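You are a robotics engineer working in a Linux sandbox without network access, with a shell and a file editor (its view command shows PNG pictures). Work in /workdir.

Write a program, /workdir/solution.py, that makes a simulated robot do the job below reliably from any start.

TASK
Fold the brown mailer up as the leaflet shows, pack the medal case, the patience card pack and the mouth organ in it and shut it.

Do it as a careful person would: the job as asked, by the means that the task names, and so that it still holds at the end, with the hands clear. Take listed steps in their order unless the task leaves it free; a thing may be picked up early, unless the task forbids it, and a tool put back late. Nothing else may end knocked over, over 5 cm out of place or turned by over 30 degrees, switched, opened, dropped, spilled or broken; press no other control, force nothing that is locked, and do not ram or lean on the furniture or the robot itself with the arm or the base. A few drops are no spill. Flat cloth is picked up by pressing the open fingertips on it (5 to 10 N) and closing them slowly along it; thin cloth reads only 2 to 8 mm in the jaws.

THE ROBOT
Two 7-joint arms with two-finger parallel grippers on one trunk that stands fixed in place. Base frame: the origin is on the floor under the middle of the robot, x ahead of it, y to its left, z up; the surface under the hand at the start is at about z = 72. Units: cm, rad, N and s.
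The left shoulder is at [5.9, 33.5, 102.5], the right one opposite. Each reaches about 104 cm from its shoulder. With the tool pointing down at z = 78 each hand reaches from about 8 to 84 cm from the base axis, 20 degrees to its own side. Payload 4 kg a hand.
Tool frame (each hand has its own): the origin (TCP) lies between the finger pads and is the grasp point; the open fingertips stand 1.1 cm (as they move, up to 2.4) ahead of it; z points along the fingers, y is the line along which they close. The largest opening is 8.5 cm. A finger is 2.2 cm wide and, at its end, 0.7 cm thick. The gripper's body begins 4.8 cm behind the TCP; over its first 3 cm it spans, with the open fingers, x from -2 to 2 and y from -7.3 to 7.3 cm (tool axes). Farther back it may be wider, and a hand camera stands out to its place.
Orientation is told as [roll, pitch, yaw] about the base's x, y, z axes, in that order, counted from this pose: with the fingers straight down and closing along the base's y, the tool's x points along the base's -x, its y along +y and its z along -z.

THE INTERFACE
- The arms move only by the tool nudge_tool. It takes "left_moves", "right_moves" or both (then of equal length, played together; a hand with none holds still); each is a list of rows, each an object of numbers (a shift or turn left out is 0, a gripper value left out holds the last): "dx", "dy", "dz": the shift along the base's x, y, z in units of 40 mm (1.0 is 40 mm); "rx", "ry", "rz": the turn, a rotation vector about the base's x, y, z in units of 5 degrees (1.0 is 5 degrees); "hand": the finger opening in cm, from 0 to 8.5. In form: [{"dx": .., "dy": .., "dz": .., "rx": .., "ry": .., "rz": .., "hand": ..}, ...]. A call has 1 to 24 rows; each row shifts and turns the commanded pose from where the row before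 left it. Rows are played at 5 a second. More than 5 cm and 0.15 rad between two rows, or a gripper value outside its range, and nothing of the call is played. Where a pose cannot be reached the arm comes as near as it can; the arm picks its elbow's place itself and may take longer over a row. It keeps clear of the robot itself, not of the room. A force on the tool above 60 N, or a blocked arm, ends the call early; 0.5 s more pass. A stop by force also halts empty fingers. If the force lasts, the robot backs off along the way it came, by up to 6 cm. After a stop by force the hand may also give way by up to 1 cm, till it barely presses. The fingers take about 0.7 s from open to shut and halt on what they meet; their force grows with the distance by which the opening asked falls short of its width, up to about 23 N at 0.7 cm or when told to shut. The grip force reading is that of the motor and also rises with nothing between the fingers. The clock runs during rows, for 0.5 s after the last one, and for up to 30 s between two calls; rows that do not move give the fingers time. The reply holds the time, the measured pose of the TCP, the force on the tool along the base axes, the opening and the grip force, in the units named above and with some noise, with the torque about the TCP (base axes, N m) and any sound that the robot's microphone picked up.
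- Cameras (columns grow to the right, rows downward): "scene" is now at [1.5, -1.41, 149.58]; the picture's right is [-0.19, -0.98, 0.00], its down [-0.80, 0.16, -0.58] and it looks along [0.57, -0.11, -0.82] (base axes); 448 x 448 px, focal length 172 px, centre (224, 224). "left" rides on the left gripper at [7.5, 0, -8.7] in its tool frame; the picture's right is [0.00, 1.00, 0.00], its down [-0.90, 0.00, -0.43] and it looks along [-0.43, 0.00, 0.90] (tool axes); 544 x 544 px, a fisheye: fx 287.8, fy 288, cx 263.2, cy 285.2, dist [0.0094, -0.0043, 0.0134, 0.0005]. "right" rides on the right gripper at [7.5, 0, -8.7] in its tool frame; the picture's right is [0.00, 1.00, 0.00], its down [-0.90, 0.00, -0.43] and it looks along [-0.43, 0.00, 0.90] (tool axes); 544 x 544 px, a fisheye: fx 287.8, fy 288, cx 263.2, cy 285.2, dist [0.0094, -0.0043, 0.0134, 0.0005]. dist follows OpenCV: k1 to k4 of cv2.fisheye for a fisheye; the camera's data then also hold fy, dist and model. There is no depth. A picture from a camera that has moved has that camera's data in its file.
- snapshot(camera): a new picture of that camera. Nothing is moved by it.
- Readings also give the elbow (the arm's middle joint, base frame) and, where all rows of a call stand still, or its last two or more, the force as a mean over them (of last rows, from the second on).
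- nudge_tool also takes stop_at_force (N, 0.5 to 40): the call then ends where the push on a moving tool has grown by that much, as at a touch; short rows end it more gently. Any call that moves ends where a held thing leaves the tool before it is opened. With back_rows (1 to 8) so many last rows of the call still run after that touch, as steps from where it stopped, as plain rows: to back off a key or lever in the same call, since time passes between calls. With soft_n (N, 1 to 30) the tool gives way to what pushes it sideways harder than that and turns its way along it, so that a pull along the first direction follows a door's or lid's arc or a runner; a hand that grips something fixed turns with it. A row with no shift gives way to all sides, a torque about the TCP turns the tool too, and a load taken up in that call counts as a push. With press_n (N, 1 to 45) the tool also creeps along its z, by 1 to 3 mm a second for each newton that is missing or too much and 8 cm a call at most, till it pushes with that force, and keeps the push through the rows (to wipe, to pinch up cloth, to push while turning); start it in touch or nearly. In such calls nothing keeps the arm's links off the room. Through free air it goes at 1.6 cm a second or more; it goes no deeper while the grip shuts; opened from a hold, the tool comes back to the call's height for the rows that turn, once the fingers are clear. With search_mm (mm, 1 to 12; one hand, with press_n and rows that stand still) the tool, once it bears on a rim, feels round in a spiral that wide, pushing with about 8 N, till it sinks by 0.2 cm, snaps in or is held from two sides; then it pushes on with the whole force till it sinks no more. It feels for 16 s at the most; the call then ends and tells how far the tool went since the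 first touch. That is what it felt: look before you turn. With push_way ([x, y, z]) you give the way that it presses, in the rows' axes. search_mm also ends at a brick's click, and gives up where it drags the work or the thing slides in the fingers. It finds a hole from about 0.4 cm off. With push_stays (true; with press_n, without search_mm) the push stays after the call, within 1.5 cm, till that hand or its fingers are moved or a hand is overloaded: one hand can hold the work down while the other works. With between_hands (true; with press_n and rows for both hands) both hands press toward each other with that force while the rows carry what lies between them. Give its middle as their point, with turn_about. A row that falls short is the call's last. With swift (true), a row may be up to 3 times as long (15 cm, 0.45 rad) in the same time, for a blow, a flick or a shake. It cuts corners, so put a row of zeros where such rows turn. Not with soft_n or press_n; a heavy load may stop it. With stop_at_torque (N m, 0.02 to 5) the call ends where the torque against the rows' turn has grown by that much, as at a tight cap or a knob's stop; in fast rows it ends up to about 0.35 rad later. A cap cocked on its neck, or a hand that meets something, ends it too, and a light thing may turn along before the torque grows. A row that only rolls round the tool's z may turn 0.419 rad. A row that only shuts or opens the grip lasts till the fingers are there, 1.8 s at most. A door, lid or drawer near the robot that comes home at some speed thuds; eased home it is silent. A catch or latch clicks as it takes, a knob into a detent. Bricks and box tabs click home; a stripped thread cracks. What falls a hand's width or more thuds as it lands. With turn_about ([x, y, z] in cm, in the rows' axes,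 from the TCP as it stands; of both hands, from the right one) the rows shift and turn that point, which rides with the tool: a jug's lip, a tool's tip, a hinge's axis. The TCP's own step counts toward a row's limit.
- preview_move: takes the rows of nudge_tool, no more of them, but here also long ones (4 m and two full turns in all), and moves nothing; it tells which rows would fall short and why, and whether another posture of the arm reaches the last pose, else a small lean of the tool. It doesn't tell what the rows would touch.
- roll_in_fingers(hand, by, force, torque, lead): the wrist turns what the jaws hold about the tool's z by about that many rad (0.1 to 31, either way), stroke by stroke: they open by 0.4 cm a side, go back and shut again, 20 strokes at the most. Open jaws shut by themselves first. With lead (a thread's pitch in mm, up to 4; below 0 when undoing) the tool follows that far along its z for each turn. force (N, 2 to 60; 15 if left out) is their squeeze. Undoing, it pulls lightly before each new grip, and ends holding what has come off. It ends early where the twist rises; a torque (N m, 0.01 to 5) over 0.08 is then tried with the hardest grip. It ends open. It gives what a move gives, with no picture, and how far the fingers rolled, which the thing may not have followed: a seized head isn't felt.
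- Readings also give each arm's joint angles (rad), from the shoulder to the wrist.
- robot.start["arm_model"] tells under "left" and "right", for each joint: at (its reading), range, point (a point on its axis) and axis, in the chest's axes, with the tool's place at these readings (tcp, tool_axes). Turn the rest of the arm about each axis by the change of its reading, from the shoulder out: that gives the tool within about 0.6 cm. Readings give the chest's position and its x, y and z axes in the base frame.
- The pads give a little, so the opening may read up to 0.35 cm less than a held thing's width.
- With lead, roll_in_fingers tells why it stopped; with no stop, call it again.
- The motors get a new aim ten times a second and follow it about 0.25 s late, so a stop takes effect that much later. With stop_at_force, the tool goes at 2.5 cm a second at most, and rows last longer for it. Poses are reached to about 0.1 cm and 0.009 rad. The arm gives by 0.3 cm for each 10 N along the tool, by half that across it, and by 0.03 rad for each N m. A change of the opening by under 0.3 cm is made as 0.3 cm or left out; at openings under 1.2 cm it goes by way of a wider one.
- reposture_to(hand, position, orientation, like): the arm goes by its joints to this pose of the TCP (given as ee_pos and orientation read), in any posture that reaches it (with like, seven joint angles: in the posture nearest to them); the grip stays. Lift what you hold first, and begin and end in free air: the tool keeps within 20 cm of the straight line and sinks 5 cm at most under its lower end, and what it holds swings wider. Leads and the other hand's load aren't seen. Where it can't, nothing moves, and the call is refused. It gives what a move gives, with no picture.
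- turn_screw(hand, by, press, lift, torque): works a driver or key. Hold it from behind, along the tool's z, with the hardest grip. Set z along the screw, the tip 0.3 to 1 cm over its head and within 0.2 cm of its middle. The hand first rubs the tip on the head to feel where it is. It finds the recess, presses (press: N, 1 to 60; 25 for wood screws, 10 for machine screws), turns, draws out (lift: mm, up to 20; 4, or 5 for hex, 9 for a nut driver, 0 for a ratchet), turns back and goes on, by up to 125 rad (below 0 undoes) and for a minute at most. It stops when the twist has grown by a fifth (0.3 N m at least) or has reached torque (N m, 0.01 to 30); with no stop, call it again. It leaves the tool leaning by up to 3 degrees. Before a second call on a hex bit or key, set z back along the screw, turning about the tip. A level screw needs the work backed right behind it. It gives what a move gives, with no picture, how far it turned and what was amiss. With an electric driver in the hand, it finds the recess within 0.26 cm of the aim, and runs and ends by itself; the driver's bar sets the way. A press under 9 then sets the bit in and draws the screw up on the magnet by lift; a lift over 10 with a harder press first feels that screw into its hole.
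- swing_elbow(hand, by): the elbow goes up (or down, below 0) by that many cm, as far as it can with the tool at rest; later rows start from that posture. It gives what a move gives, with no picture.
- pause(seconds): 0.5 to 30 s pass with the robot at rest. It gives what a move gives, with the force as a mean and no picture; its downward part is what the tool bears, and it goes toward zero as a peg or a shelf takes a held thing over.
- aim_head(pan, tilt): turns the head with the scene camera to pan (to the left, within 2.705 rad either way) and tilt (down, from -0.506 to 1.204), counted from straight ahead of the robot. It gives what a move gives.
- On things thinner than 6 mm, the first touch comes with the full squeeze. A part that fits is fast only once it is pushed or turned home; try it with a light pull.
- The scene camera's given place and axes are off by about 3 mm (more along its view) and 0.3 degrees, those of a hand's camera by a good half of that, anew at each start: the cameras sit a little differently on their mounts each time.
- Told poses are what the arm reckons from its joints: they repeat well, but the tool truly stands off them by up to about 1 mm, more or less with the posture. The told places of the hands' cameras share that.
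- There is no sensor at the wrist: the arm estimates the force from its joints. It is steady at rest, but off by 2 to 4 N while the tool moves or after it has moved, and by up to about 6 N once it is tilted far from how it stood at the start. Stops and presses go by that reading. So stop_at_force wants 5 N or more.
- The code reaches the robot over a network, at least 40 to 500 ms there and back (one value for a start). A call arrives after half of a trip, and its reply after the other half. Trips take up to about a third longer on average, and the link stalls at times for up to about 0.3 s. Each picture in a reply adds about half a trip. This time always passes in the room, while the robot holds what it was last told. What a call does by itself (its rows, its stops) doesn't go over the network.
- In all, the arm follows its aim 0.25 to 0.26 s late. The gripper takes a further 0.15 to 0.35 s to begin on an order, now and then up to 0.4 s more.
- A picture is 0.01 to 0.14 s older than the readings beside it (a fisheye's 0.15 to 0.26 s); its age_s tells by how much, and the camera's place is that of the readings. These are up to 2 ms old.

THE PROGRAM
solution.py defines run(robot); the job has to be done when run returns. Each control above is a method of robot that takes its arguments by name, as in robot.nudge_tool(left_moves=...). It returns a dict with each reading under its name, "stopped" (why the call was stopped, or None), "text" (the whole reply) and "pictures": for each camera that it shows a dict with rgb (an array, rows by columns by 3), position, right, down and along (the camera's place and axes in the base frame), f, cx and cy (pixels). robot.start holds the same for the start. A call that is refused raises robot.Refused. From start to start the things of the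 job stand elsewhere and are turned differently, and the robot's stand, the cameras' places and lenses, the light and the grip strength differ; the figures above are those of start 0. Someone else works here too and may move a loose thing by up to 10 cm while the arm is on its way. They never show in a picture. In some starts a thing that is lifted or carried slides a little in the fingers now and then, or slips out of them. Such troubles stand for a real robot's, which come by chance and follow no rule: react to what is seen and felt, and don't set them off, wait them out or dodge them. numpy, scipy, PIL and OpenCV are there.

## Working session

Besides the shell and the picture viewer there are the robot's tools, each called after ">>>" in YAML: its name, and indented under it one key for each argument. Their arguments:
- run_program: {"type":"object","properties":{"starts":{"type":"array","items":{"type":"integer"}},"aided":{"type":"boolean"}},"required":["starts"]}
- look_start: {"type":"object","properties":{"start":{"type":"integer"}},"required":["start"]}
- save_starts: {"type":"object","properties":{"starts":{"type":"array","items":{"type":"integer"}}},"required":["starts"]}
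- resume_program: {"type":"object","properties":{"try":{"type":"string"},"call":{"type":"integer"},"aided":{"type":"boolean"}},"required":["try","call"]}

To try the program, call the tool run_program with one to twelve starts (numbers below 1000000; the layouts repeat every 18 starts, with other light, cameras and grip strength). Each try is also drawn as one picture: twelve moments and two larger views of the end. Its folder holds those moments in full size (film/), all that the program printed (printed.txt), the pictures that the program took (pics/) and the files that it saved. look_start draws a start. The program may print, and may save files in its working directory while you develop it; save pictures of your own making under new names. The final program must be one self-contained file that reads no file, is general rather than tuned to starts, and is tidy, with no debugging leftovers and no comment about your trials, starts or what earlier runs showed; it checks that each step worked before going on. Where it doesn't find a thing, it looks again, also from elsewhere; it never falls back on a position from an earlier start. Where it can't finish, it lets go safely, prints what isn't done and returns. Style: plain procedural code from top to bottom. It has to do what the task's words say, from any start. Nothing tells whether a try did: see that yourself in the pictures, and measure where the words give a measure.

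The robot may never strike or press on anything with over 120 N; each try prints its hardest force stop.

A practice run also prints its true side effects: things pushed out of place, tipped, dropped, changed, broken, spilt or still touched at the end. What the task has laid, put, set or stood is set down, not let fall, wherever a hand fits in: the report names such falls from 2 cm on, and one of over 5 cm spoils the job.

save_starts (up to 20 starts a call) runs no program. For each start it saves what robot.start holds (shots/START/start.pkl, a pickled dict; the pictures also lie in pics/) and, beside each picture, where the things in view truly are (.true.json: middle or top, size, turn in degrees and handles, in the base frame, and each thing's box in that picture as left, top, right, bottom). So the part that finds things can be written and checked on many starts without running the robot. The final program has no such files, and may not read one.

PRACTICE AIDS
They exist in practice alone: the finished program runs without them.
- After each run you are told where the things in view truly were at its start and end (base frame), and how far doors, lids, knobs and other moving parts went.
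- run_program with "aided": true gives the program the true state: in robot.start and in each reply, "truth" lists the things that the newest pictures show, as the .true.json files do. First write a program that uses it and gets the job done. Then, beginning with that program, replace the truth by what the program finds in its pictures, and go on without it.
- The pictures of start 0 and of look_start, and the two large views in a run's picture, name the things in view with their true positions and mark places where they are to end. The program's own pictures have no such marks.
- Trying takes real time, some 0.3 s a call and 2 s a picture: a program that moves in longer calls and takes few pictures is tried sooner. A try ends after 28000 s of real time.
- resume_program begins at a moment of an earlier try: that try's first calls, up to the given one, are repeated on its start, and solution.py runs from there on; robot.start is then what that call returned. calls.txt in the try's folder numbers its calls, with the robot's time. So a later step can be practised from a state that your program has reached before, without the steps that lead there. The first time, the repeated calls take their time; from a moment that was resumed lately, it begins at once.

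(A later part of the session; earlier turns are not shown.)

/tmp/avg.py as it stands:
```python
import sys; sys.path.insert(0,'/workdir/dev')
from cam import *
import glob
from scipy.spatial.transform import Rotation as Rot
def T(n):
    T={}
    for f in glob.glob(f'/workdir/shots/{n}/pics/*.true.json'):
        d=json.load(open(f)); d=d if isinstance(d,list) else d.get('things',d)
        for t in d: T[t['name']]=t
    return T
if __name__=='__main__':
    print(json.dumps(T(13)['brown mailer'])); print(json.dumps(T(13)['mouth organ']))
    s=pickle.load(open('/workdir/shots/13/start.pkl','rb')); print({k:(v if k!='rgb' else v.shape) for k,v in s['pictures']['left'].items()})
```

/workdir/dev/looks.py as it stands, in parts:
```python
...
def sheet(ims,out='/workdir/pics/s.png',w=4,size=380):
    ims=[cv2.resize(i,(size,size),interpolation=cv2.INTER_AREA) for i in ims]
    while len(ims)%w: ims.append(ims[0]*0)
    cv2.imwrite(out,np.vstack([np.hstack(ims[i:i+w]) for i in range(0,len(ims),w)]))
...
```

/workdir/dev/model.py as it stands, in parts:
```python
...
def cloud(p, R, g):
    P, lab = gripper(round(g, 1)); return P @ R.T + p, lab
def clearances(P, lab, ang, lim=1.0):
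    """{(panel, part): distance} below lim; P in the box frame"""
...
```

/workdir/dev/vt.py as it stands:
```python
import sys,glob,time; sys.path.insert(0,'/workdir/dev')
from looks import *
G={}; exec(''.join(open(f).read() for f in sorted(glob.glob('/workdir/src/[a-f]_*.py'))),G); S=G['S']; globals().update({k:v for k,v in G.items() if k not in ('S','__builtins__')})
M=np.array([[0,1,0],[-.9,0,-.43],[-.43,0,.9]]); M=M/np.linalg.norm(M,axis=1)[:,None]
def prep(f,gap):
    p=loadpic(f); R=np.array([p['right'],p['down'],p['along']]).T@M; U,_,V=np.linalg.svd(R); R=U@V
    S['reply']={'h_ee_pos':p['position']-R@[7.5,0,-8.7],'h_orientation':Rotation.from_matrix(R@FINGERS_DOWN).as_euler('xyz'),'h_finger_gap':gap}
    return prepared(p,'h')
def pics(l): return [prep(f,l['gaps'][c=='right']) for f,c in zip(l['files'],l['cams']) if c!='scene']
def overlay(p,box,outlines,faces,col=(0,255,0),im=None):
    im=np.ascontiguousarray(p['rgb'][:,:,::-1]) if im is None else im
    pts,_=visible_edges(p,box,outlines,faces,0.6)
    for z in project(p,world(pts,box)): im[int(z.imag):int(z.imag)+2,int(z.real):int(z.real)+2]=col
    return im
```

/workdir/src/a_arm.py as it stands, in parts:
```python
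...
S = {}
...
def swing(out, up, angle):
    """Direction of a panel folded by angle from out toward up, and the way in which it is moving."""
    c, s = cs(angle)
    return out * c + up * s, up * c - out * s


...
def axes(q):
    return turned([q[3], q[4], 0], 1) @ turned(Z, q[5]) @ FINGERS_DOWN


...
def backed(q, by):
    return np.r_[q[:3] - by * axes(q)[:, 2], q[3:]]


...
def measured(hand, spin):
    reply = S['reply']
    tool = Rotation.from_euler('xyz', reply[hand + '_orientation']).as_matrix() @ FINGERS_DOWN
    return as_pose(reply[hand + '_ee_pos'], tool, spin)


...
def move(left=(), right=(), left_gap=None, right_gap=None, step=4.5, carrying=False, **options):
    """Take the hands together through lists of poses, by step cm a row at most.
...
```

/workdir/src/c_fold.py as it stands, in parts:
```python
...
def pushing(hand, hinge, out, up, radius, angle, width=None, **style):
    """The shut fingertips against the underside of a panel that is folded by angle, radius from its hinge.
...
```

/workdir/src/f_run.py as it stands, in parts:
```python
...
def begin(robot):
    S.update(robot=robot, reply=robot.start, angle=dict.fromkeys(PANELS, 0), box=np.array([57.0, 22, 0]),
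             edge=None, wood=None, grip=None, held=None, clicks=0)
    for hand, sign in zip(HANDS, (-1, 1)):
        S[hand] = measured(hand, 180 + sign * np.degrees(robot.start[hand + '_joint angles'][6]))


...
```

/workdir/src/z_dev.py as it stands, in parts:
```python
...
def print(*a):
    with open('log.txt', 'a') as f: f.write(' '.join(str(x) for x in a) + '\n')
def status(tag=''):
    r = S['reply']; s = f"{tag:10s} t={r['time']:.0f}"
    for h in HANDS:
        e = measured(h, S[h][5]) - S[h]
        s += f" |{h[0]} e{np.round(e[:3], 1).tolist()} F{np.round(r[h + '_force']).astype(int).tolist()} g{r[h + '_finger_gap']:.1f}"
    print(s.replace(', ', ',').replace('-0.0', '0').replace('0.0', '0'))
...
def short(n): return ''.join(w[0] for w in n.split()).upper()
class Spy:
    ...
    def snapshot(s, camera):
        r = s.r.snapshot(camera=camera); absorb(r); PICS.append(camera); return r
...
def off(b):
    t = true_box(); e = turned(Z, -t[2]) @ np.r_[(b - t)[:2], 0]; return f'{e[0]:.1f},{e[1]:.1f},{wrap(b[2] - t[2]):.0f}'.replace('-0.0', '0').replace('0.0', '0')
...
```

View /workdir/pics/s.png

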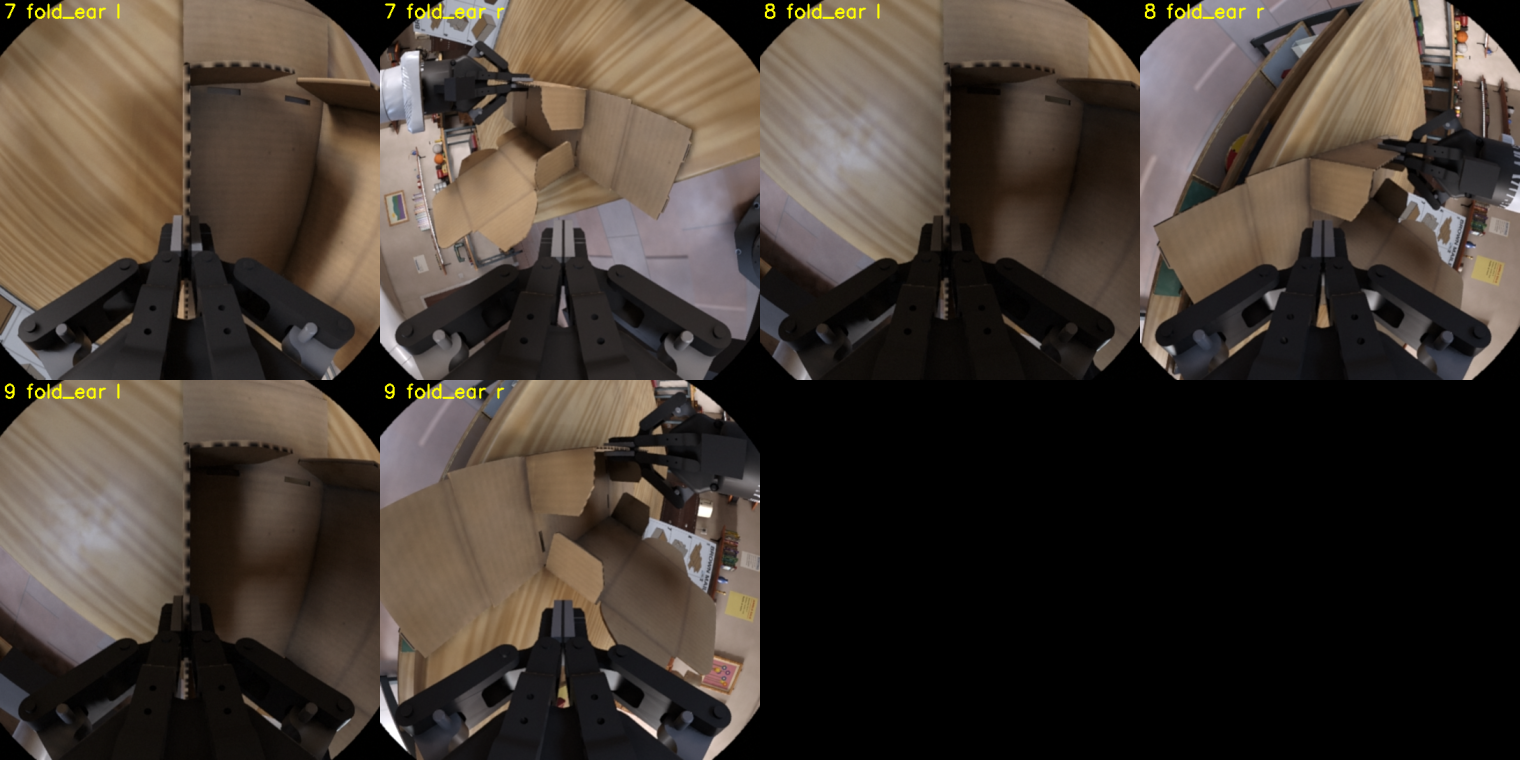

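```bash
cd /workdir; cat dev/dry.py; cat dev/model.py; python3 dev/dry3.py 12 | sed -n '/fold_ear/,/take_flap/p' | cut -c1-200
```

```text
import sys; sys.path.insert(0, '/workdir/dev')
import numpy as np, pickle, builtins, model, cv2
from scipy.spatial.transform import Rotation as Rot
R0 = np.diag([-1.0, 1.0, -1.0])
def subtree(n): return [n] + [k for c, v in model.PAN.items() if v[0] == n for k in subtree(c)]
class Fake:
    """kinematic stand-in: integrates rows, reports clearances, reach and time"""
    def __init__(s, G, start=13, lim=0.6):
        s.G = G; s.start = pickle.load(open(f'/workdir/shots/{start}/start.pkl', 'rb')); s.t = 0; s.lim = lim
        s.p = {h: np.array(s.start[h + '_ee_pos']) for h in ('left', 'right')}; s.R = {h: R0.copy() for h in s.p}; s.g = {h: 8.5 for h in s.p}
        s.ang = {}; s.rest = {}; s.active = None; s.n = 0; s.pics = []; s.on = True; s.check = True
    def mark(s, name=None, **ang):
        if s.active: s.ang[s.active] = s.rest.get(s.active, 0)
        s.active = name; s.ang.update(ang); s.rest.update(ang)
    def reply(s):
        r = dict(s.start); r['time'] = s.t
        for h in s.p: r[h + '_ee_pos'] = list(s.p[h]); r[h + '_orientation'] = list(Rot.from_matrix(s.R[h] @ R0).as_euler('xyz')); r[h + '_finger_gap'] = s.g[h]
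        r['text'] = 'time:'; return r
    def snapshot(s, camera): s.t += 0.2; return {}
    def pause(s, seconds): s.t += seconds + 0.2; s.pics.append(model.draw(s.clouds(), s.ang)); return s.reply()
    def clouds(s):
        x, y, yaw = s.G['S']['box']; B = Rot.from_euler('z', yaw, degrees=True).as_matrix()
        return [model.cloud(B.T @ (s.p[h] - [x, y, 72]), B.T @ s.R[h], s.g[h]) for h in s.p]
    def nudge_tool(s, left_moves=None, right_moves=None, **kw):
        mv = {h: m for h, m in (('left', left_moves), ('right', right_moves)) if m}; n = len(next(iter(mv.values()))); s.n += 1
        worst = {}; reach = {h: [] for h in mv}; lead = set()
        def note(k, d, i):
            if d < worst.get(k, (9,))[0]: worst[k] = (round(float(d), 2), i)
        for i in range(n):
            for h, m in mv.items():
                w = m[i]; d = np.array([w['dx'], w['dy'], w['dz']]) * 4; v = np.radians([w['rx'], w['ry'], w['rz']]) * 5
                assert np.linalg.norm(d) <= 5 and np.linalg.norm(v) <= 0.15, (d, v)
                s.p[h] = s.p[h] + d; s.R[h] = Rot.from_rotvec(v).as_matrix() @ s.R[h]
                if 'hand' in w: s.g[h] += np.clip(w['hand'] - s.g[h], -2.4, 2.4) if i < n - 1 else w['hand'] - s.g[h]
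                reach[h].append(np.linalg.norm(s.p[h] - 30.95 * s.R[h][:, 2] - [5.9, 33.5 if h == 'left' else -33.5, 102.5]))
            if not s.check: continue
            C = s.clouds(); skip = []
            if s.active:
                par, H, u, _ = model.PAN[s.active]; Rp, tp = model.frames(s.ang)[par]; best = s.rest.get(s.active, 0); u = np.array(u, float)
                for (P, lab), h in zip(C, s.p):
                    if h not in mv: continue
                    Q = (P - tp) @ Rp - [H[0], H[1], .15]; a = Q[:, :2] @ u; r = np.hypot(a, Q[:, 2]); th = np.degrees(np.arctan2(Q[:, 2], a) + np.arcsin(np.minimum(.15 / r, 1)))
                    flat = Q[:, :2] - np.outer(a - r, u) + H
                    ins = np.any([model.poly_dist(flat, model.PAN[k][3]) == 0 for k in subtree(s.active)], 0) & (th < 175)
                    if ins.any() and th[ins].max() > best: best = th[ins].max(); lead.add(lab[ins][th[ins].argmax()])
                s.ang[s.active] = best; s.rest[s.active] = max(s.rest.get(s.active, 0), 0.66 * (min(best, 140) - 15)); skip = subtree(s.active); note('angle', -best, i)
            for (P, lab), h in zip(C, s.p):
                for (pn, part), d in model.clearances(P, lab, s.ang, s.lim).items():
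                    if part in ('pad', 'finger') and (pn in skip and h in mv or s.ang.get(pn, 0) == 0 and pn in ('base', 'outerL', 'outerR')): continue
                    note(f'{h[0]}:{pn}/{part}', d, i)
                x, y, yaw = s.G['S']['box']; W = P @ Rot.from_euler('z', yaw, degrees=True).as_matrix().T + [x, y, 0]
                m = (W[:, 0] > 39) & (W[:, 2] < 0.8) & ~np.isin(lab, ('pad', 'finger')) | (W[:, 0] > 38.5) & (W[:, 0] < 41) & (W[:, 2] < 0.3)
                if m.any(): note(f'{h[0]}:table/{lab[m][W[m, 2].argmin()]}', W[m, 2].min(), i)
            if np.linalg.norm(s.p['left'] - s.p['right']) < 45:
                d, a, b = model.hands_gap(*C)
                if d < 2.0: note(f'hands {a}/{b}', d, i)
        s.t += n * 0.2 + 0.75
        if s.on: builtins.print(f'{s.n:3d} t={s.t:.0f} n={n}', ' '.join(f'{h[0]}:{min(v):.0f}-{max(v):.0f}' + ('!' if max(v) > 71 or min(v) < 27 else '') for h, v in reach.items()), ' '.join(f'{k}={v[0]}@{v[1]}' for k, v in worst.items()), ','.join(lead))
        return s.reply()
def load(*files):
    G = {}; exec(''.join(open('/workdir/' + f).read() for f in files), G)
    F = Fake(G); G['mark'] = F.mark; G['check'] = lambda on: setattr(F, 'check', on)
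    G['print'] = lambda *a: None; G['truth'] = lambda *a, **k: None
    G['begin'](F); return G, F
"""offline geometry: blank panels, gripper cloud, clearances"""
import numpy as np, cv2
from functools import lru_cache
from scipy.spatial.transform import Rotation as Rot
from scipy.spatial import cKDTree
def mir(P, sx, sy): return [(x * sx, y * sy) for x, y in P]
PAN = {}   # name: parent, hinge point, outward direction, outline
PAN['base'] = (None, None, None, [(-5.9, -9.82), (5.9, -9.82), (5.9, 9.82), (-5.9, 9.82)])
for n, sx in (('front', -1), ('back', 1)):
    PAN[n] = ('base', (5.9 * sx, 0), (sx, 0), mir([(5.9, -9.48), (13.2, -9.48), (13.2, 9.48), (5.9, 9.48)], sx, 1))
    for m, sy in (('L', 1), ('R', -1)):
        PAN[n + 'ear' + m] = (n, (0, 9.48 * sy), (0, sy), mir([(6.3, 9.48), (13.0, 9.48), (12.8, 12.3), (11.5, 14.8), (6.3, 14.8)], sx, sy))
PAN['lid'] = ('back', (13.2, 0), (1, 0), [(13.2, -8.7), (24.65, -8.7), (24.65, 8.7), (13.2, 8.7)])
PAN['flap'] = ('lid', (24.65, 0), (1, 0), [(24.65, -8.2), (29, -8.2), (30.5, -7.5), (31.2, -6), (31.2, 6), (30.5, 7.5), (29, 8.2), (24.65, 8.2)])
for m, sy in (('L', 1), ('R', -1)):
    PAN['wing' + m] = ('lid', (0, 8.7 * sy), (0, sy), mir([(13.3, 8.7), (23.5, 8.7), (21.3, 15), (17, 15), (14.8, 11.8)], 1, sy))
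    PAN['outer' + m] = ('base', (0, 9.82 * sy), (0, sy), mir([(-5.9, 9.82), (5.9, 9.82), (5.9, 17.12), (-5.9, 17.12)], 1, sy))
    PAN['top' + m] = ('outer' + m, (0, 17.12 * sy), (0, sy), mir([(-5.6, 17.12), (5.6, 17.12), (5.6, 17.81), (-5.6, 17.81)], 1, sy))
    PAN['inner' + m] = ('top' + m, (0, 17.81 * sy), (0, sy), mir([(-5.6, 17.81), (5.6, 17.81), (5.3, 24.7), (4.1, 25), (-4.1, 25), (-5.3, 24.7)], 1, sy))
def frames(ang):
    T = {}
    for n, (par, H, u, _) in PAN.items():
        if par is None: T[n] = (np.eye(3), np.zeros(3)); continue
        R = Rot.from_rotvec(np.cross([u[0], u[1], 0], [0, 0, 1]) * np.radians(ang.get(n, 0))).as_matrix()
        H = np.array([H[0], H[1], 0.15]); Rp, tp = T[par]
        T[n] = (Rp @ R, Rp @ (H - R @ H) + tp)
    return T
def poly_dist(P, poly):
    A = np.array(poly, float); B = np.roll(A, -1, 0); E = B - A
    D = P[:, None] - A[None]
    t = np.clip((D * E).sum(-1) / (E * E).sum(-1), 0, 1)
    d = np.linalg.norm(D - t[..., None] * E, axis=-1).min(1)
    c = E[:, 0] * D[..., 1] - E[:, 1] * D[..., 0]
    return np.where((c >= 0).all(1) | (c <= 0).all(1), 0, d)
def box_pts(x, y, z, s=0.35):
    g = [np.linspace(a, b, max(2, int(np.ceil(abs(b - a) / s)) + 1)) for a, b in (x, y, z)]
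    P = np.stack(np.meshgrid(*g, indexing='ij'), -1)
    m = np.ones(P.shape[:3], bool); m[1:-1, 1:-1, 1:-1] = False
    return P[m]
def link(a, b, r, w):
    a, b = np.array(a), np.array(b); L = np.linalg.norm(b - a); e = (b - a) / L; n = np.array([-e[1], e[0]])
    Q = box_pts((-w, w), (0, L), (-r, r), 0.45)
    yz = a + Q[:, 1:2] * e + Q[:, 2:3] * n
    out = [np.c_[Q[:, 0], yz]]
    for c in (a, b):
        out.append(np.array([(x, c[0] + r * np.cos(t), c[1] + r * np.sin(t)) for x in np.linspace(-w, w, 6) for t in np.linspace(0, 6.28, 9)]))
    return np.vstack(out)
def cyl(r, z0, z1): return np.array([(r * np.cos(t), r * np.sin(t), z) for z in np.arange(z0, z1 + .01, 0.75) for t in np.linspace(0, 6.28, 32)])
def tip_len(gap): return np.sqrt(5.75**2 - (gap / 2 - 0.57)**2) - 3.3
@lru_cache(None)
def gripper(g):
    zt = tip_len(g); zb = -13.76; h = g / 2; al = np.radians(np.interp(g, [0, 2.7, 5, 8.5], [46, 33, 21, 0]) - 6.8)
    parts = {'pad': box_pts((-1.1, 1.1), (h, h + .7), (zt - 3.75, zt), 0.25), 'finger': box_pts((-1.1, 1.1), (h + .7, h + 1.28), (zt - 4.3, zt - .55), 0.3),
             'pivot': link((h + .78, zt - 4.35), (h + 2.52, zt - 4.95), .6, 1.35),
             'elbow': link((h + 2.52, zt - 4.95), (3.06 + 3.17 * np.cos(al) + 0.1, zb + 5.49 + 3.17 * np.sin(al)), .6, 1.35),
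             'knuckle': link((1.27, zb + 6.14), (h + .78, zt - 4.35), .6, 1.95)}
    parts = {k: np.vstack([v, v * [1, -1, 1]]) for k, v in parts.items()}
    parts['palm'] = box_pts((-2, 2), (-3.7, 3.7), (-8, -5.6), 0.6)
    parts['body'] = cyl(3.8, -14.5, -8.0); parts['wrist'] = cyl(4.6, -34, -14.5)
    parts['cam'] = box_pts((3.8, 9.6), (-1.5, 1.5), (-11.3, -8.3), 0.6)
    parts['smallbox'] = box_pts((-5.4, -3), (-1.75, 1.75), (-12, -8.2), 0.6)
    parts['vision'] = box_pts((3, 8.2), (-4.6, 4.6), (-17.5, -14.5), 0.7)
    return np.vstack(list(parts.values())), np.concatenate([[k] * len(v) for k, v in parts.items()])
def cloud(p, R, g):
    P, lab = gripper(round(g, 1)); return P @ R.T + p, lab
def clearances(P, lab, ang, lim=1.0):
    """{(panel, part): distance} below lim; P in the box frame"""
    out = {}
    for n, (R, t) in frames(ang).items():
        Q = (P - t) @ R; dz = np.abs(Q[:, 2] - 0.15); m = dz < lim + 0.15
        if not m.any(): continue
        d = np.hypot(poly_dist(Q[m, :2], PAN[n][3]), np.maximum(dz[m] - 0.15, 0)) - np.where(dz[m] < 0.15, 1e-3, 0)
        for part in set(lab[m][d < lim]): out[(n, part)] = d[lab[m] == part].min()
    return out
def hands_gap(A, B):
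    d, j = cKDTree(A[0]).query(B[0]); i = d.argmin(); return d[i], A[1][j[i]], B[1][i]
def draw(clouds, ang, views=((0, 90), (-90, 0), (180, 0)), size=420, span=60):
    """orthographic views: (azimuth of the eye, elevation)"""
    tiles = []
    for az, el in views:
        a, e = np.radians([az, el]); f = np.array([np.cos(a) * np.cos(e), np.sin(a) * np.cos(e), np.sin(e)]); r = np.array([-np.sin(a), np.cos(a), 0]); u = np.cross(f, r)
        px = lambda P: np.c_[size / 2 + (P - [0, 0, 8]) @ r * size / span, size / 2 - (P - [0, 0, 8]) @ u * size / span].astype(np.int32)
        im = np.full((size, size, 3), 255, np.uint8)
        for (P, _), col in zip(clouds, ((200, 120, 60), (60, 60, 220))):
            q = px(P); q = q[(q >= 0).all(1) & (q < size).all(1)]; im[q[:, 1], q[:, 0]] = col
        for n, (R, t) in frames(ang).items():
            cv2.polylines(im, [px(np.array([(x, y, .15) for x, y in PAN[n][3]]) @ R.T + t)], True, (0, 90, 0), 1)
        tiles.append(im)
    return np.hstack(tiles)
-- fold_ear ['front', 1]
-- slide [(90,), 17.5, 27, 135]
-- take_front_wall [90]
 24 t=75 n=6 l:57-62 angle=0.0@0 
 25 t=76 n=1 l:57-57 angle=0.0@0 l:front/pad=-0.0@0 l:front/finger=0.55@0 
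 26 t=77 n=1 l:57-57  
 27 t=81 n=14 r:34-41 l:front/pad=-0.0@13 l:front/finger=0.55@13 
 28 t=84 n=12 r:39-46 l:front/pad=-0.0@11 l:front/finger=0.55@11 r:frontearL/pad=-0.0@4 r:frontearL/finger=-0.0@4 r:frontearL/knuckle=0.12@5 r:frontearL/pivot=0.48@5 
 29 t=90 n=4 r:36-45 l:front/pad=-0.0@3 l:front/finger=0.55@3 
-- fold_ear ['back', 1]
-- slide [(90,), 17.5, 27, 135]
-- take_front_wall [90]
 30 t=91 n=1 l:57-57  
 31 t=93 n=6 r:36-43 l:front/pad=-0.0@5 l:front/finger=0.55@5 
 32 t=96 n=12 r:41-47 l:front/pad=-0.0@11 l:front/finger=0.55@11 r:backearL/finger=-0.0@3 r:backearL/pad=-0.0@3 
 33 t=102 n=7 r:29-46 l:front/pad=-0.0@6 l:front/finger=0.55@6 
-- fold_ear ['front', -1]
-- slide [(90,), 14.5, 28, 312]
-- take_front_wall [90]
 34 t=108 n=24 l:50-57  
 35 t=109 n=4 l:45-48  
 36 t=115 n=23 r:29-46 l:front/pad=-0.0@22 l:front/finger=0.55@22 
 37 t=118 n=12 r:42-47 l:front/pad=-0.0@11 l:front/finger=0.55@11 r:frontearR/pad=-0.0@4 r:frontearR/finger=-0.0@4 r:frontearR/knuckle=0.12@5 r:frontearR/pivot=0.48@5 
 38 t=124 n=4 r:38-45 l:front/pad=-0.0@3 l:front/finger=0.55@3 
-- fold_ear ['back', -1]
-- slide [(90,), 14.5, 28, 312]
-- take_front_wall [90]
 39 t=124 n=1 l:45-45  
 40 t=126 n=6 r:33-38 l:front/pad=-0.0@5 l:front/finger=0.55@5 
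 41 t=130 n=12 r:38-48 l:front/pad=-0.0@11 l:front/finger=0.55@11 r:backearR/finger=-0.0@3 r:backearR/pad=-0.0@3 
 42 t=135 n=4 r:37-47 l:front/pad=-0.0@3 l:front/finger=0.55@3 
-- slide [(90,), 14.5, 28, 312]
-- take_front_wall [90]
 43 t=136 n=1 l:45-45  
-- take_flap []
```

```bash
cd /workdir; cat > /tmp/ear.py <<'E'
import sys; sys.path.insert(0,'/workdir/dev')
from vt import *
import model
S['box']=np.array([0,0,0.])
def clear(q,ang,gap=0,lim=3,skip=()):
    P,lab=model.cloud(q[:3]-[0,0,72],axes(q),gap)
    c=model.clearances(P,lab,ang,lim); out={}
    for (pn,part),d in c.items():
        if pn in skip: continue
        if d<out.get(pn,(9,))[0]: out[pn]=(round(float(d),1),part)
    return out
if __name__=='__main__':
  for bw in (65,):
    side=-1; up,inward=swing(X,Z,bw); hinge=np.array([5.9,9.48*side,.15])+3.3*up
    def at(angle):
        skew = side * np.interp(angle, [0, 90], [0, 13])
        return pushing('right', hinge, side * Y, inward, 3.9, angle, 5.3, tilt=55, toward=90 * side + skew, camera=180 + skew)
    for a,q in [('b',backed(at(-24),5.5))]+[(a,at(a)) for a in np.linspace(-24,150,13)]:
        print(a,np.round(q[:3]-[0,0,72],1),*[{k:v for k,v in clear(q,dict(front=90,frontearR=85,back=b),skip=('backearR',)).items() if k in('wingR','lid')} for b in (bw,bw+6,bw+12)])
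E
python3 /tmp/ear.py; grep -n "joint angles" -r runs/045_start12/*.txt | head -3; ls runs/045_start12
```

```text
b [ 10.5 -20.    5.3] {} {} {}
-24.0 [ 10.5 -15.5   2.2] {'wingR': (1.7, np.str_('elbow'))} {'wingR': (1.8, np.str_('elbow'))} {'wingR': (2.0, np.str_('elbow'))}
-9.5 [  9.3 -15.9   2.7] {'wingR': (1.9, np.str_('elbow'))} {'wingR': (2.1, np.str_('elbow'))} {'wingR': (2.1, np.str_('elbow'))}
5.0 [  8.1 -16.    3.3] {'wingR': (2.2, np.str_('elbow'))} {'wingR': (2.0, np.str_('elbow'))} {'wingR': (2.1, np.str_('elbow'))}
19.5 [  7.2 -15.6   4.4] {'wingR': (2.3, np.str_('elbow'))} {'wingR': (1.6, np.str_('elbow'))} {'wingR': (1.5, np.str_('elbow'))}
34.0 [  6.3 -15.3   4.8] {'wingR': (3.0, np.str_('elbow'))} {'wingR': (2.0, np.str_('elbow'))} {'wingR': (1.3, np.str_('elbow'))}
48.5 [  5.5 -14.7   5.1] {} {'wingR': (2.6, np.str_('elbow'))} {'wingR': (1.5, np.str_('elbow'))}
63.0 [  4.9 -13.9   5.4] {} {'wingR': (2.9, np.str_('elbow'))} {'wingR': (2.0, np.str_('elbow'))}
77.5 [  4.5 -13.    5.6] {} {} {'wingR': (2.2, np.str_('pivot'))}
92.0 [  4.3 -12.1   5.6] {} {} {'lid': (2.7, np.str_('finger')), 'wingR': (2.2, np.str_('pivot'))}
106.5 [  2.9 -10.7   5.6] {} {} {'wingR': (2.9, np.str_('smallbox'))}
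121.0 [ 2.6 -9.7  5.4] {} {} {'wingR': (2.3, np.str_('smallbox'))}
135.5 [ 3.1 -8.9  5.2] {} {'wingR': (2.5, np.str_('smallbox'))} {'lid': (2.8, np.str_('knuckle')), 'wingR': (1.4, np.str_('smallbox'))}
150.0 [ 3.8 -8.2  4.9] {'wingR': (2.8, np.str_('smallbox'))} {'lid': (2.6, np.str_('knuckle')), 'wingR': (1.6, np.str_('smallbox'))} {'lid': (2.0, np.str_('knuckle')), 'wingR': (0.5, np.str_('smallbox'))}
calls.txt
film
film.png
log.txt
looks.jsonl
pics
printed.txt
solution.py
```

```bash
cd /workdir; python3 - <<'E'
import cv2,numpy as np
a=[cv2.resize(cv2.imread(f'runs/045_start12/film/{f}')[150:330,100:300],None,fx=3.5,fy=3.5,interpolation=cv2.INTER_CUBIC) for f in ('06_163s.png','07_193s.png')]
print(cv2.imread('runs/045_start12/film/06_163s.png').shape)
cv2.imwrite('pics/s.png',np.hstack(a))
E
```

```text
(400, 640, 3)
```

View /workdir/pics/s.png

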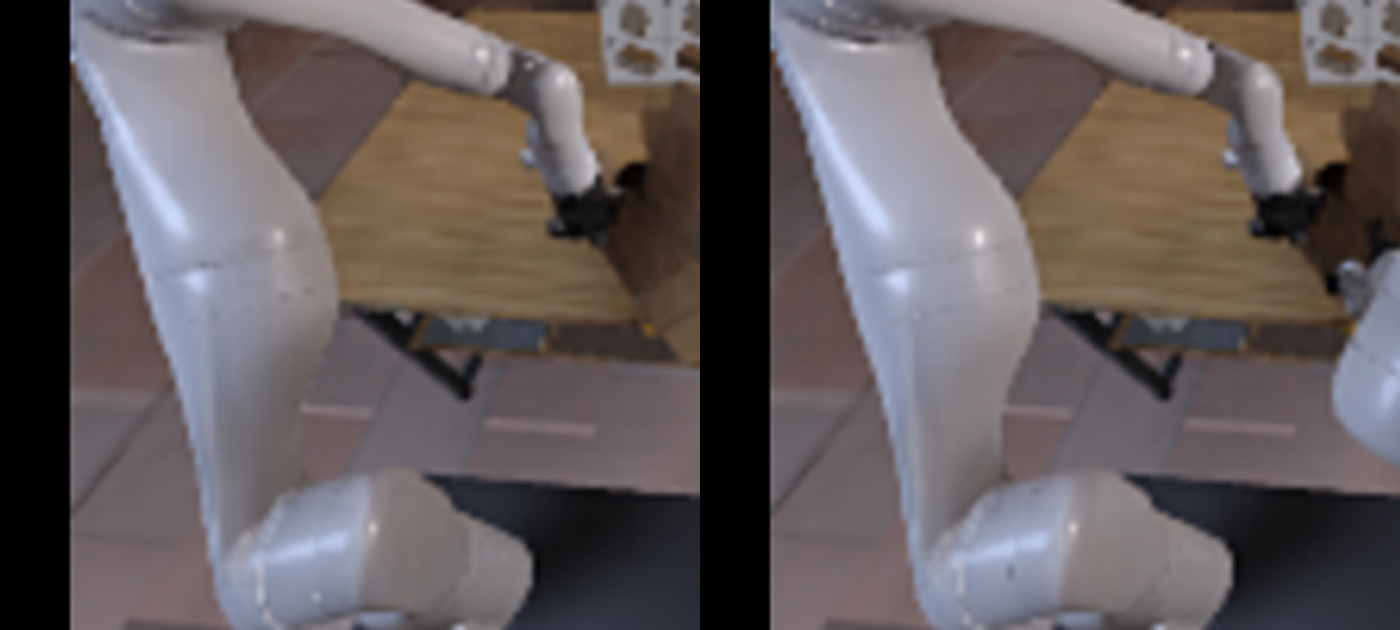

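```bash
cd /workdir; cat >> src/z_dev.py <<'E'
def peek(tag, *names, cams=('left', 'right')):
    for c in cams: S['robot'].snapshot(camera=c)
    PICS.clear(); status(tag + ' ' + ' '.join(f'{short(n)}={TA.get(n, -99):.0f}' for n in names) + ' ' + off(S['box']) + ' ' + str(np.round(S['reply']['right_elbow']).tolist()) + str(np.round(S['reply']['right_joint angles'], 1).tolist()))
E
./mk <<'E'
begin(robot); S['edge']=40.3; S['box']=np.array([54.8,28,312.]); S['angle'].update({'front wall':90,'back wall':65,'left front ear':83,'left back ear':81,'right front ear':82}); S['grip']=(90,)
S['right']=measured('right',215); S['left']=measured('left',170)
side=-1; up, inward = swing(X, Z, 65); hinge = np.array([5.9, 9.48 * side, 0.15]) + 3.3 * up
def at(angle):
    skew = side * np.interp(angle, [0, 90], [0, 13])
    return pushing('right', hinge, side * Y, inward, 3.9, angle, 5.3, tilt=55, toward=90 * side + skew, camera=180 + skew)
N=('back wall','right wing','right back ear','lid')
peek('0',*N)
move(right=[backed(at(-24), 5.5), at(-24)], right_gap=0); peek('appr',*N)
A=np.linspace(-24,150,13)[1:]
for i in range(0,12,2):
    move(right=[at(a) for a in A[i:i+2]]); peek(f'{A[i+1]:.0f}',*N)
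move(right=[at(120), at(90), backed(at(80), 7)]); peek('end',*N)
E
```

```text
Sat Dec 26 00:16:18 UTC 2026
```

>>> resume_program:
  try: "045_start12"
  call: 75
  aided: true

```text
start 12: the program ran to its end; ended at 199 s after 26 calls; force stops 0; side effects: post box front is still touched; picture: runs/046_start12/film.png
truly, at the start (base frame, cm): brown mailer middle [60.1, 23.2, 72.1], turned -67.0 degrees; medal case middle [62.0, -8.2, 74.0], turned -1.0 degrees; brown mailer inside top [60.4, 23.4, 72.3], turned -67.0 degrees; patience card pack middle [62.1, -18.0, 74.0], turned -15.0 degrees; mouth organ middle [60.9, -27.5, 74.1], turned 1.0 degrees; yellow job board middle [61.6, -18.0, 72.6], turned -5.0 degrees; brown mailer left front ear middle [46.6, 30.6, 72.1], turned to -0.0 degrees (shut 90.0, open 0.0); brown mailer left outer wall middle [54.7, 35.6, 72.1], turned to -0.0 degrees (shut 90.0, open 0.0); brown mailer front wall middle [51.3, 19.4, 72.1], turned to 0.0 degrees (shut 90.0, open 0.0); brown mailer left wall top middle [53.1, 39.2, 72.1], turned to 0.0 degrees (shut 90.0, open 0.0); brown mailer left inner wall middle [51.6, 42.8, 72.1], turned to 0.0 degrees (shut 90.0, open 0.0); brown mailer left back ear middle [63.9, 38.1, 72.1], turned to 0.0 degrees (shut 90.0, open 0.0); brown mailer right front ear middle [56.3, 8.3, 72.1], turned to -0.0 degrees (shut 90.0, open 0.0); brown mailer back wall middle [68.8, 27.0, 72.1], turned to -0.0 degrees (shut 90.0, open 0.0); brown mailer right inner wall middle [68.6, 3.6, 72.1], turned to 0.0 degrees (shut 90.0, open 0.0); brown mailer right wall top middle [67.0, 7.2, 72.1], turned to 0.0 degrees (shut 90.0, open 0.0)
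truly, at the end (base frame, cm): brown mailer middle [54.5, 27.8, 72.3], turned -138.0 degrees; medal case middle [62.0, -8.2, 74.0], turned -1.0 degrees; brown mailer inside top [54.8, 27.5, 72.4], turned -138.0 degrees; patience card pack middle [62.1, -18.0, 74.0], turned -15.0 degrees; mouth organ middle [60.9, -27.5, 74.1], turned 1.0 degrees; brown mailer front wall middle [50.6, 32.2, 75.9], turned to 90.2 degrees (shut 90.0, open 0.0); brown mailer right wall top middle [41.6, 16.1, 72.5], turned to -0.0 degrees (shut 90.0, open 0.0); brown mailer right back ear middle [50.7, 17.2, 76.7], turned to 77.2 degrees (shut 90.0, open 0.0); brown mailer right inner wall middle [38.7, 13.4, 72.5], turned to -0.0 degrees (shut 90.0, open 0.0); brown mailer left front ear middle [59.7, 36.8, 75.7], turned to 82.7 degrees (shut 90.0, open 0.0); brown mailer right front ear middle [45.2, 23.8, 75.9], turned to 86.5 degrees (shut 90.0, open 0.0); brown mailer right outer wall middle [44.5, 18.8, 72.4], turned to 0.1 degrees (shut 90.0, open 0.0); brown mailer right lid wing middle [53.8, 12.4, 84.5], turned to 30.9 degrees (shut 90.0, open 0.0); brown mailer back wall middle [59.7, 22.2, 75.5], turned to 61.8 degrees (shut 90.0, open 0.0); brown mailer left back ear middle [65.4, 30.6, 76.5], turned to 81.2 degrees (shut 90.0, open 0.0); brown mailer left outer wall middle [64.5, 36.9, 72.2], turned to 0.7 degrees (shut 90.0, open 0.0)
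truly, parts that move: brown mailer left front ear turns from 90 (shut) to 0 (open) degrees: -0 at the start, -28.7 to 143.9 on the way, 82.7 at the end; brown mailer left outer wall turns from 90 (shut) to 0 (open) degrees: -0 at the start, -0.1 to 0.7 on the way, 0.7 at the end; brown mailer front wall turns from 90 (shut) to 0 (open) degrees: 0 at the start, 0 to 147.5 on the way, 90.2 at the end; brown mailer left wall top turns from 90 (shut) to 0 (open) degrees: 0 at the start, 0 to 0.9 on the way, 0.8 at the end; brown mailer left inner wall turns from 90 (shut) to 0 (open) degrees: 0 at the start, 0 to 0 on the way, -0 at the end; brown mailer left back ear turns from 90 (shut) to 0 (open) degrees: 0 at the start, -0.4 to 142.5 on the way, 81.2 at the end; brown mailer right front ear turns from 90 (shut) to 0 (open) degrees: -0 at the start, -28.7 to 149.5 on the way, 86.5 at the end; brown mailer back wall turns from 90 (shut) to 0 (open) degrees: -0 at the start, -0 to 134.4 on the way, 61.8 at the end
```

```bash
cd /workdir; ./lg 1
```

```text
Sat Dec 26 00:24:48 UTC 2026
runs/046_start12 101 198.9 s snapshot
0 BW=65 RW=0 RBE=-0 L=-99 0,0.3,0 [11.0,0,128.0][1.4,0.9,0.4,2.1,-0.3,-0.7,1.3] t=183 |l e[0,0,0] F[1,1,0] g0.3 |r e[0,0,0] F[2,-3,-4] g0
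appr BW=65 RW=0 RBE=-0 L=-99 -0.1,0.2,0 [25.0,-1.0,122.0][1.0,1.1,0.4,2.1,0.1,-1.0,1.2] t=186 |l e[0,0,0] F[2,1,0] g0.3 |r e[0,-0.1,-0.1] F[2,-4,-4] g0
5 BW=65 RW=0 RBE=5 L=-99 0,0.3,0 [22.0,0,123.0][1.1,1.0,0.3,2.1,0,-0.9,1.2] t=188 |l e[0,0,0] F[1,1,0] g0.3 |r e[0,-0.1,0] F[2,-4,-4] g0
34 BW=82 RW=0 RBE=14 L=0 0.1,0.3,0 [19.0,0,125.0][1.2,1.0,0.4,2.1,-0.1,-0.8,1.2] t=189 |l e[-0.1,0.1,0] F[2,3,0] g0.3 |r e[0.1,-0.2,0] F[2,-6,-5] g0
63 BW=92 RW=0 RBE=35 L=0 0.1,0.2,0 [16.0,1.0,125.0][1.3,1.0,0.4,2.0,-0.3,-0.7,1.2] t=191 |l e[-0.1,0.1,0] F[2,3,0] g0.3 |r e[0,-0.2,-0.1] F[2,-6,-4] g0
92 BW=91 RW=19 RBE=66 L=-1 0.1,-0.4,-3 [13.0,3.0,124.0][1.4,1.0,0.5,1.9,-0.4,-0.6,1.2] t=193 |l e[0.3,0.4,0.1] F[6,8,1] g0.3 |r e[-0.3,-0.3,-0.1] F[-2,-10,-4] g0
121 BW=79 RW=64 RBE=120 L=-1 0,0,-1 [13.0,3.0,123.0][1.4,1.1,0.5,1.8,-0.5,-0.5,1.3] t=194 |l e[0.1,0.1,0.1] F[4,4,1] g0.3 |r e[-0.2,-0.1,0] F[0,-5,-3] g0
150 BW=63 RW=31 RBE=147 L=-1 -0.1,0.2,-1 [14.0,3.0,122.0][1.4,1.1,0.5,1.8,-0.4,-0.5,1.3] t=196 |l e[0,0,0.1] F[2,2,0] g0.3 |r e[0,0,0] F[2,-3,-1] g0
end BW=62 RW=31 RBE=77 L=-1 0.1,0.4,0 [10,0,129.0][1.5,0.9,0.5,2.1,-0.4,-0.6,1.2] t=198 |l e[-0.1,0,0] F[2,1,0] g0.3 |r e[0,-0.1,0.1] F[2,-4,-3] g0
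edge 40.3 cpu 1
```

```bash
cd /workdir; python3 - <<'E'
import sys; sys.path.insert(0,'dev')
from looks import *
fs=sorted(glob.glob('runs/046_start12/pics/*right.png'))[-7:-1]
sheet([cv2.imread(f) for f in fs],w=3,size=480)
E
```

```text
(no output)
```

View /workdir/pics/s.png

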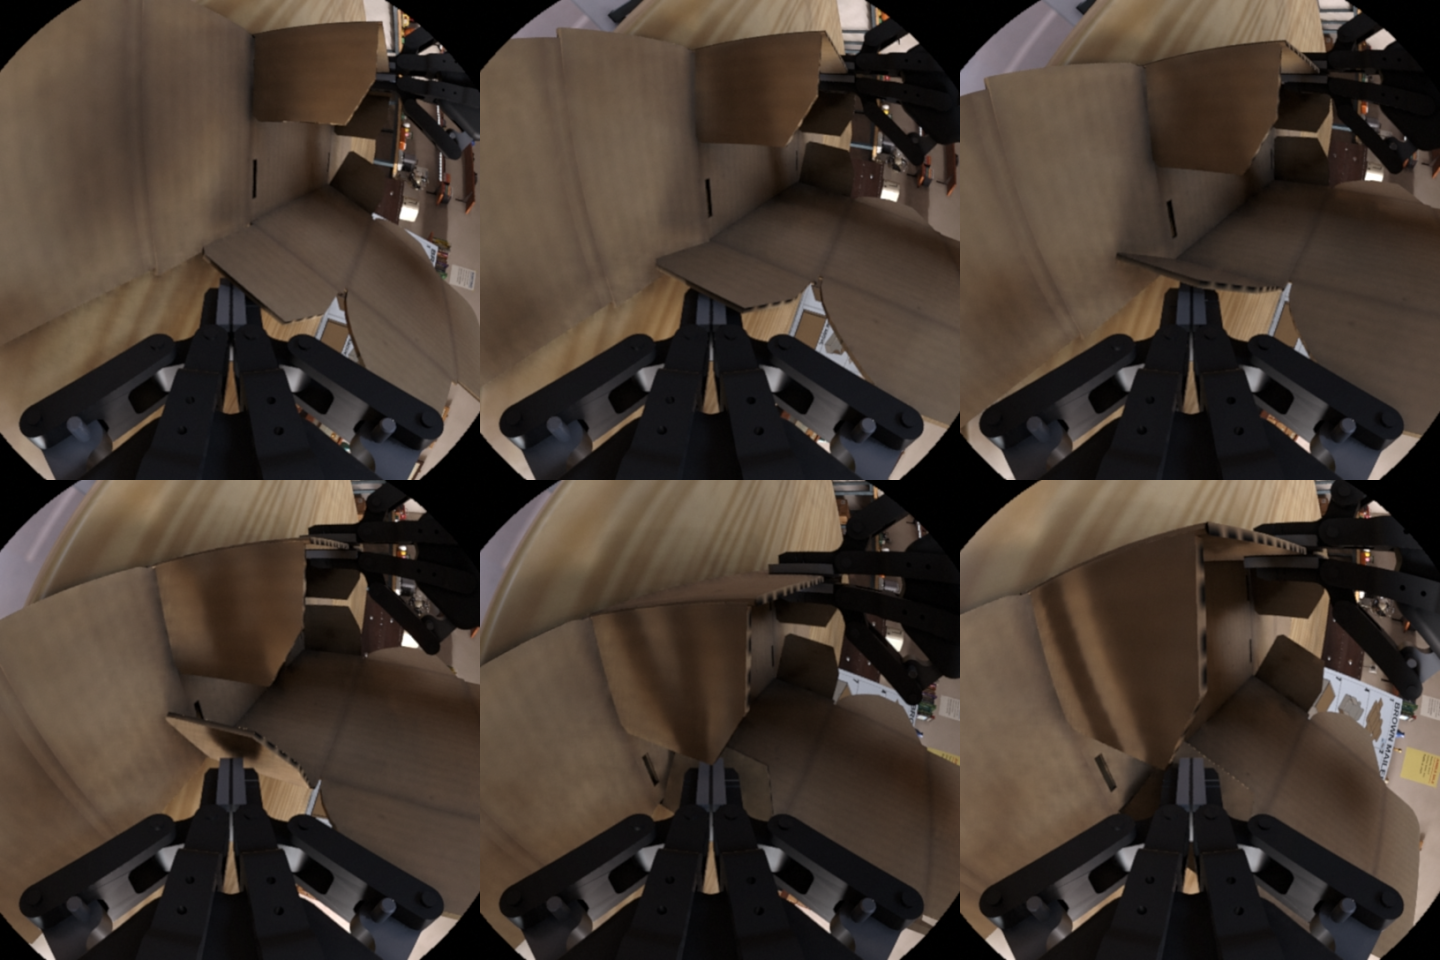

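```bash
cd /workdir; cat > /tmp/ear2.py <<'E'
from ear import *
bw=65; side=-1; up,inward=swing(X,Z,bw); hinge=np.array([5.9,9.48*side,.15])+3.3*up
for roll,sk,tilt in ((0,13,55),(20,13,55),(30,13,55),(40,13,55),(30,20,55),(30,13,62)):
    def at(angle):
        skew = side * np.interp(angle, [0, 90], [0, sk])
        return pushing('right', hinge, side * Y, inward, 3.9, angle, 5.3, tilt=tilt, toward=90 * side + skew, camera=180 + skew-side*roll)
    print('roll',roll,sk,tilt); worst={}
    line=[]
    for a in np.linspace(-24,150,13):
        q=at(a); b0=np.interp(a,[5,34,63,92,121,150],[65,82,92,88,75,63]); w=(9,)
        for b in (b0-8,b0,b0+4):
            c=clear(q,dict(front=90,frontearR=85,back=b),skip=('backearR',))
            w=min(w,c.pop('wingR',(9,)))
            for k,v in c.items():
                if v<worst.get(k,(9,))[0:1] : worst[k]=(v[0],str(v[1]),int(a))
        P,lab=model.cloud(q[:3]-[0,0,72],axes(q),0); m=~np.isin(lab,('pad','finger')); t=(round(P[m,2].min(),1),str(lab[m][P[m,2].argmin()]),int(a))
        worst['table']=min(worst.get('table',(9,)),t)
        line.append(f'{a:.0f}:{w[0]}{w[1][0] if len(w)>1 else ""}')
    print('  ',*line); print('  ',worst)
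E
cd /tmp; python3 ear2.py
```

```text
roll 0 13 55
   -24:1.5e -10:1.9e 5:2.0e 20:1.5e 34:1.1e 48:0.4e 63:0.0e 78:0.0e 92:-0.0e 106:2.2k 121:2.0s 136:2.1s 150:2.4s
   {'table': (np.float64(0.6), 'elbow', -24), 'outerR': (1.4, 'finger', 5), 'topR': (2.3, 'finger', 5), 'innerR': (1.9, 'elbow', 5), 'back': (0.4, 'pad', 92), 'lid': (2.3, 'finger', 92), 'frontearR': (1.1, 'knuckle', 121), 'base': (2.4, 'finger', 150)}
roll 20 13 55
   -24:1.3e -10:1.8e 5:2.4e 20:1.4e 34:0.6e 48:0.1e 63:-0.0e 78:0.1p 92:1.3k 106:1.7s 121:2.0s 136:2.1s 150:2.3s
   {'table': (np.float64(0.8), 'elbow', -24), 'outerR': (1.9, 'pad', 5), 'topR': (2.8, 'finger', 5), 'innerR': (3.0, 'knuckle', 5), 'back': (0.8, 'pad', 92), 'lid': (2.1, 'finger', 92), 'frontearR': (1.3, 'knuckle', 121), 'base': (2.4, 'finger', 135)}
roll 30 13 55
   -24:1.5e -10:2.2e 5:2.9e 20:1.8e 34:1.0e 48:0.6e 63:-0.0e 78:1.0k 92:2.0s 106:1.7s 121:2.0s 136:2.0s 150:2.4s
   {'innerR': (2.2, 'cam', -24), 'table': (np.float64(1.2), 'elbow', -24), 'outerR': (2.2, 'pad', 5), 'back': (0.8, 'pad', 77), 'lid': (2.2, 'finger', 77), 'base': (2.3, 'finger', 121), 'frontearR': (1.3, 'knuckle', 121)}
roll 40 13 55
   -24:2.0e -10:2.7e 5:9 20:2.3p 34:1.5e 48:1.0p 63:1.2e 78:2.3k 92:1.6s 106:1.8s 121:1.8s 136:2.4s 150:2.8s
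   {'innerR': (1.7, 'cam', -24), 'table': (np.float64(1.5), 'pivot', -24), 'outerR': (2.2, 'finger', 121), 'back': (1.3, 'finger', 121), 'lid': (2.9, 'finger', 63), 'frontearR': (1.2, 'knuckle', 135), 'base': (2.2, 'finger', 121)}
roll 30 20 55
   -24:1.5e -10:2.2e 5:2.9e 20:2.5e 34:1.1e 48:0.7e 63:0.2p 78:0.6e 92:1.4k 106:2.6s 121:2.9s 136:9 150:9
   {'innerR': (2.2, 'cam', -24), 'table': (np.float64(1.2), 'elbow', -24), 'outerR': (1.9, 'pad', 19), 'topR': (2.9, 'finger', 19), 'back': (0.7, 'pad', 92), 'lid': (2.0, 'finger', 92), 'frontearR': (0.8, 'knuckle', 121), 'base': (2.3, 'finger', 121)}
roll 30 13 62
   -24:2.4e -10:2.8e 5:9 20:2.4e 34:1.6e 48:1.0e 63:0.4e 78:0.8p 92:2.3k 106:2.5s 121:2.5s 136:2.5s 150:2.6s
   {'innerR': (0.9, 'cam', -24), 'table': (np.float64(0.1), 'elbow', -24), 'outerR': (2.1, 'elbow', 121), 'topR': (2.0, 'elbow', 121), 'back': (0.9, 'pad', 77), 'lid': (2.1, 'finger', 77), 'base': (2.1, 'finger', 121), 'frontearR': (1.2, 'knuckle', 135)}
```

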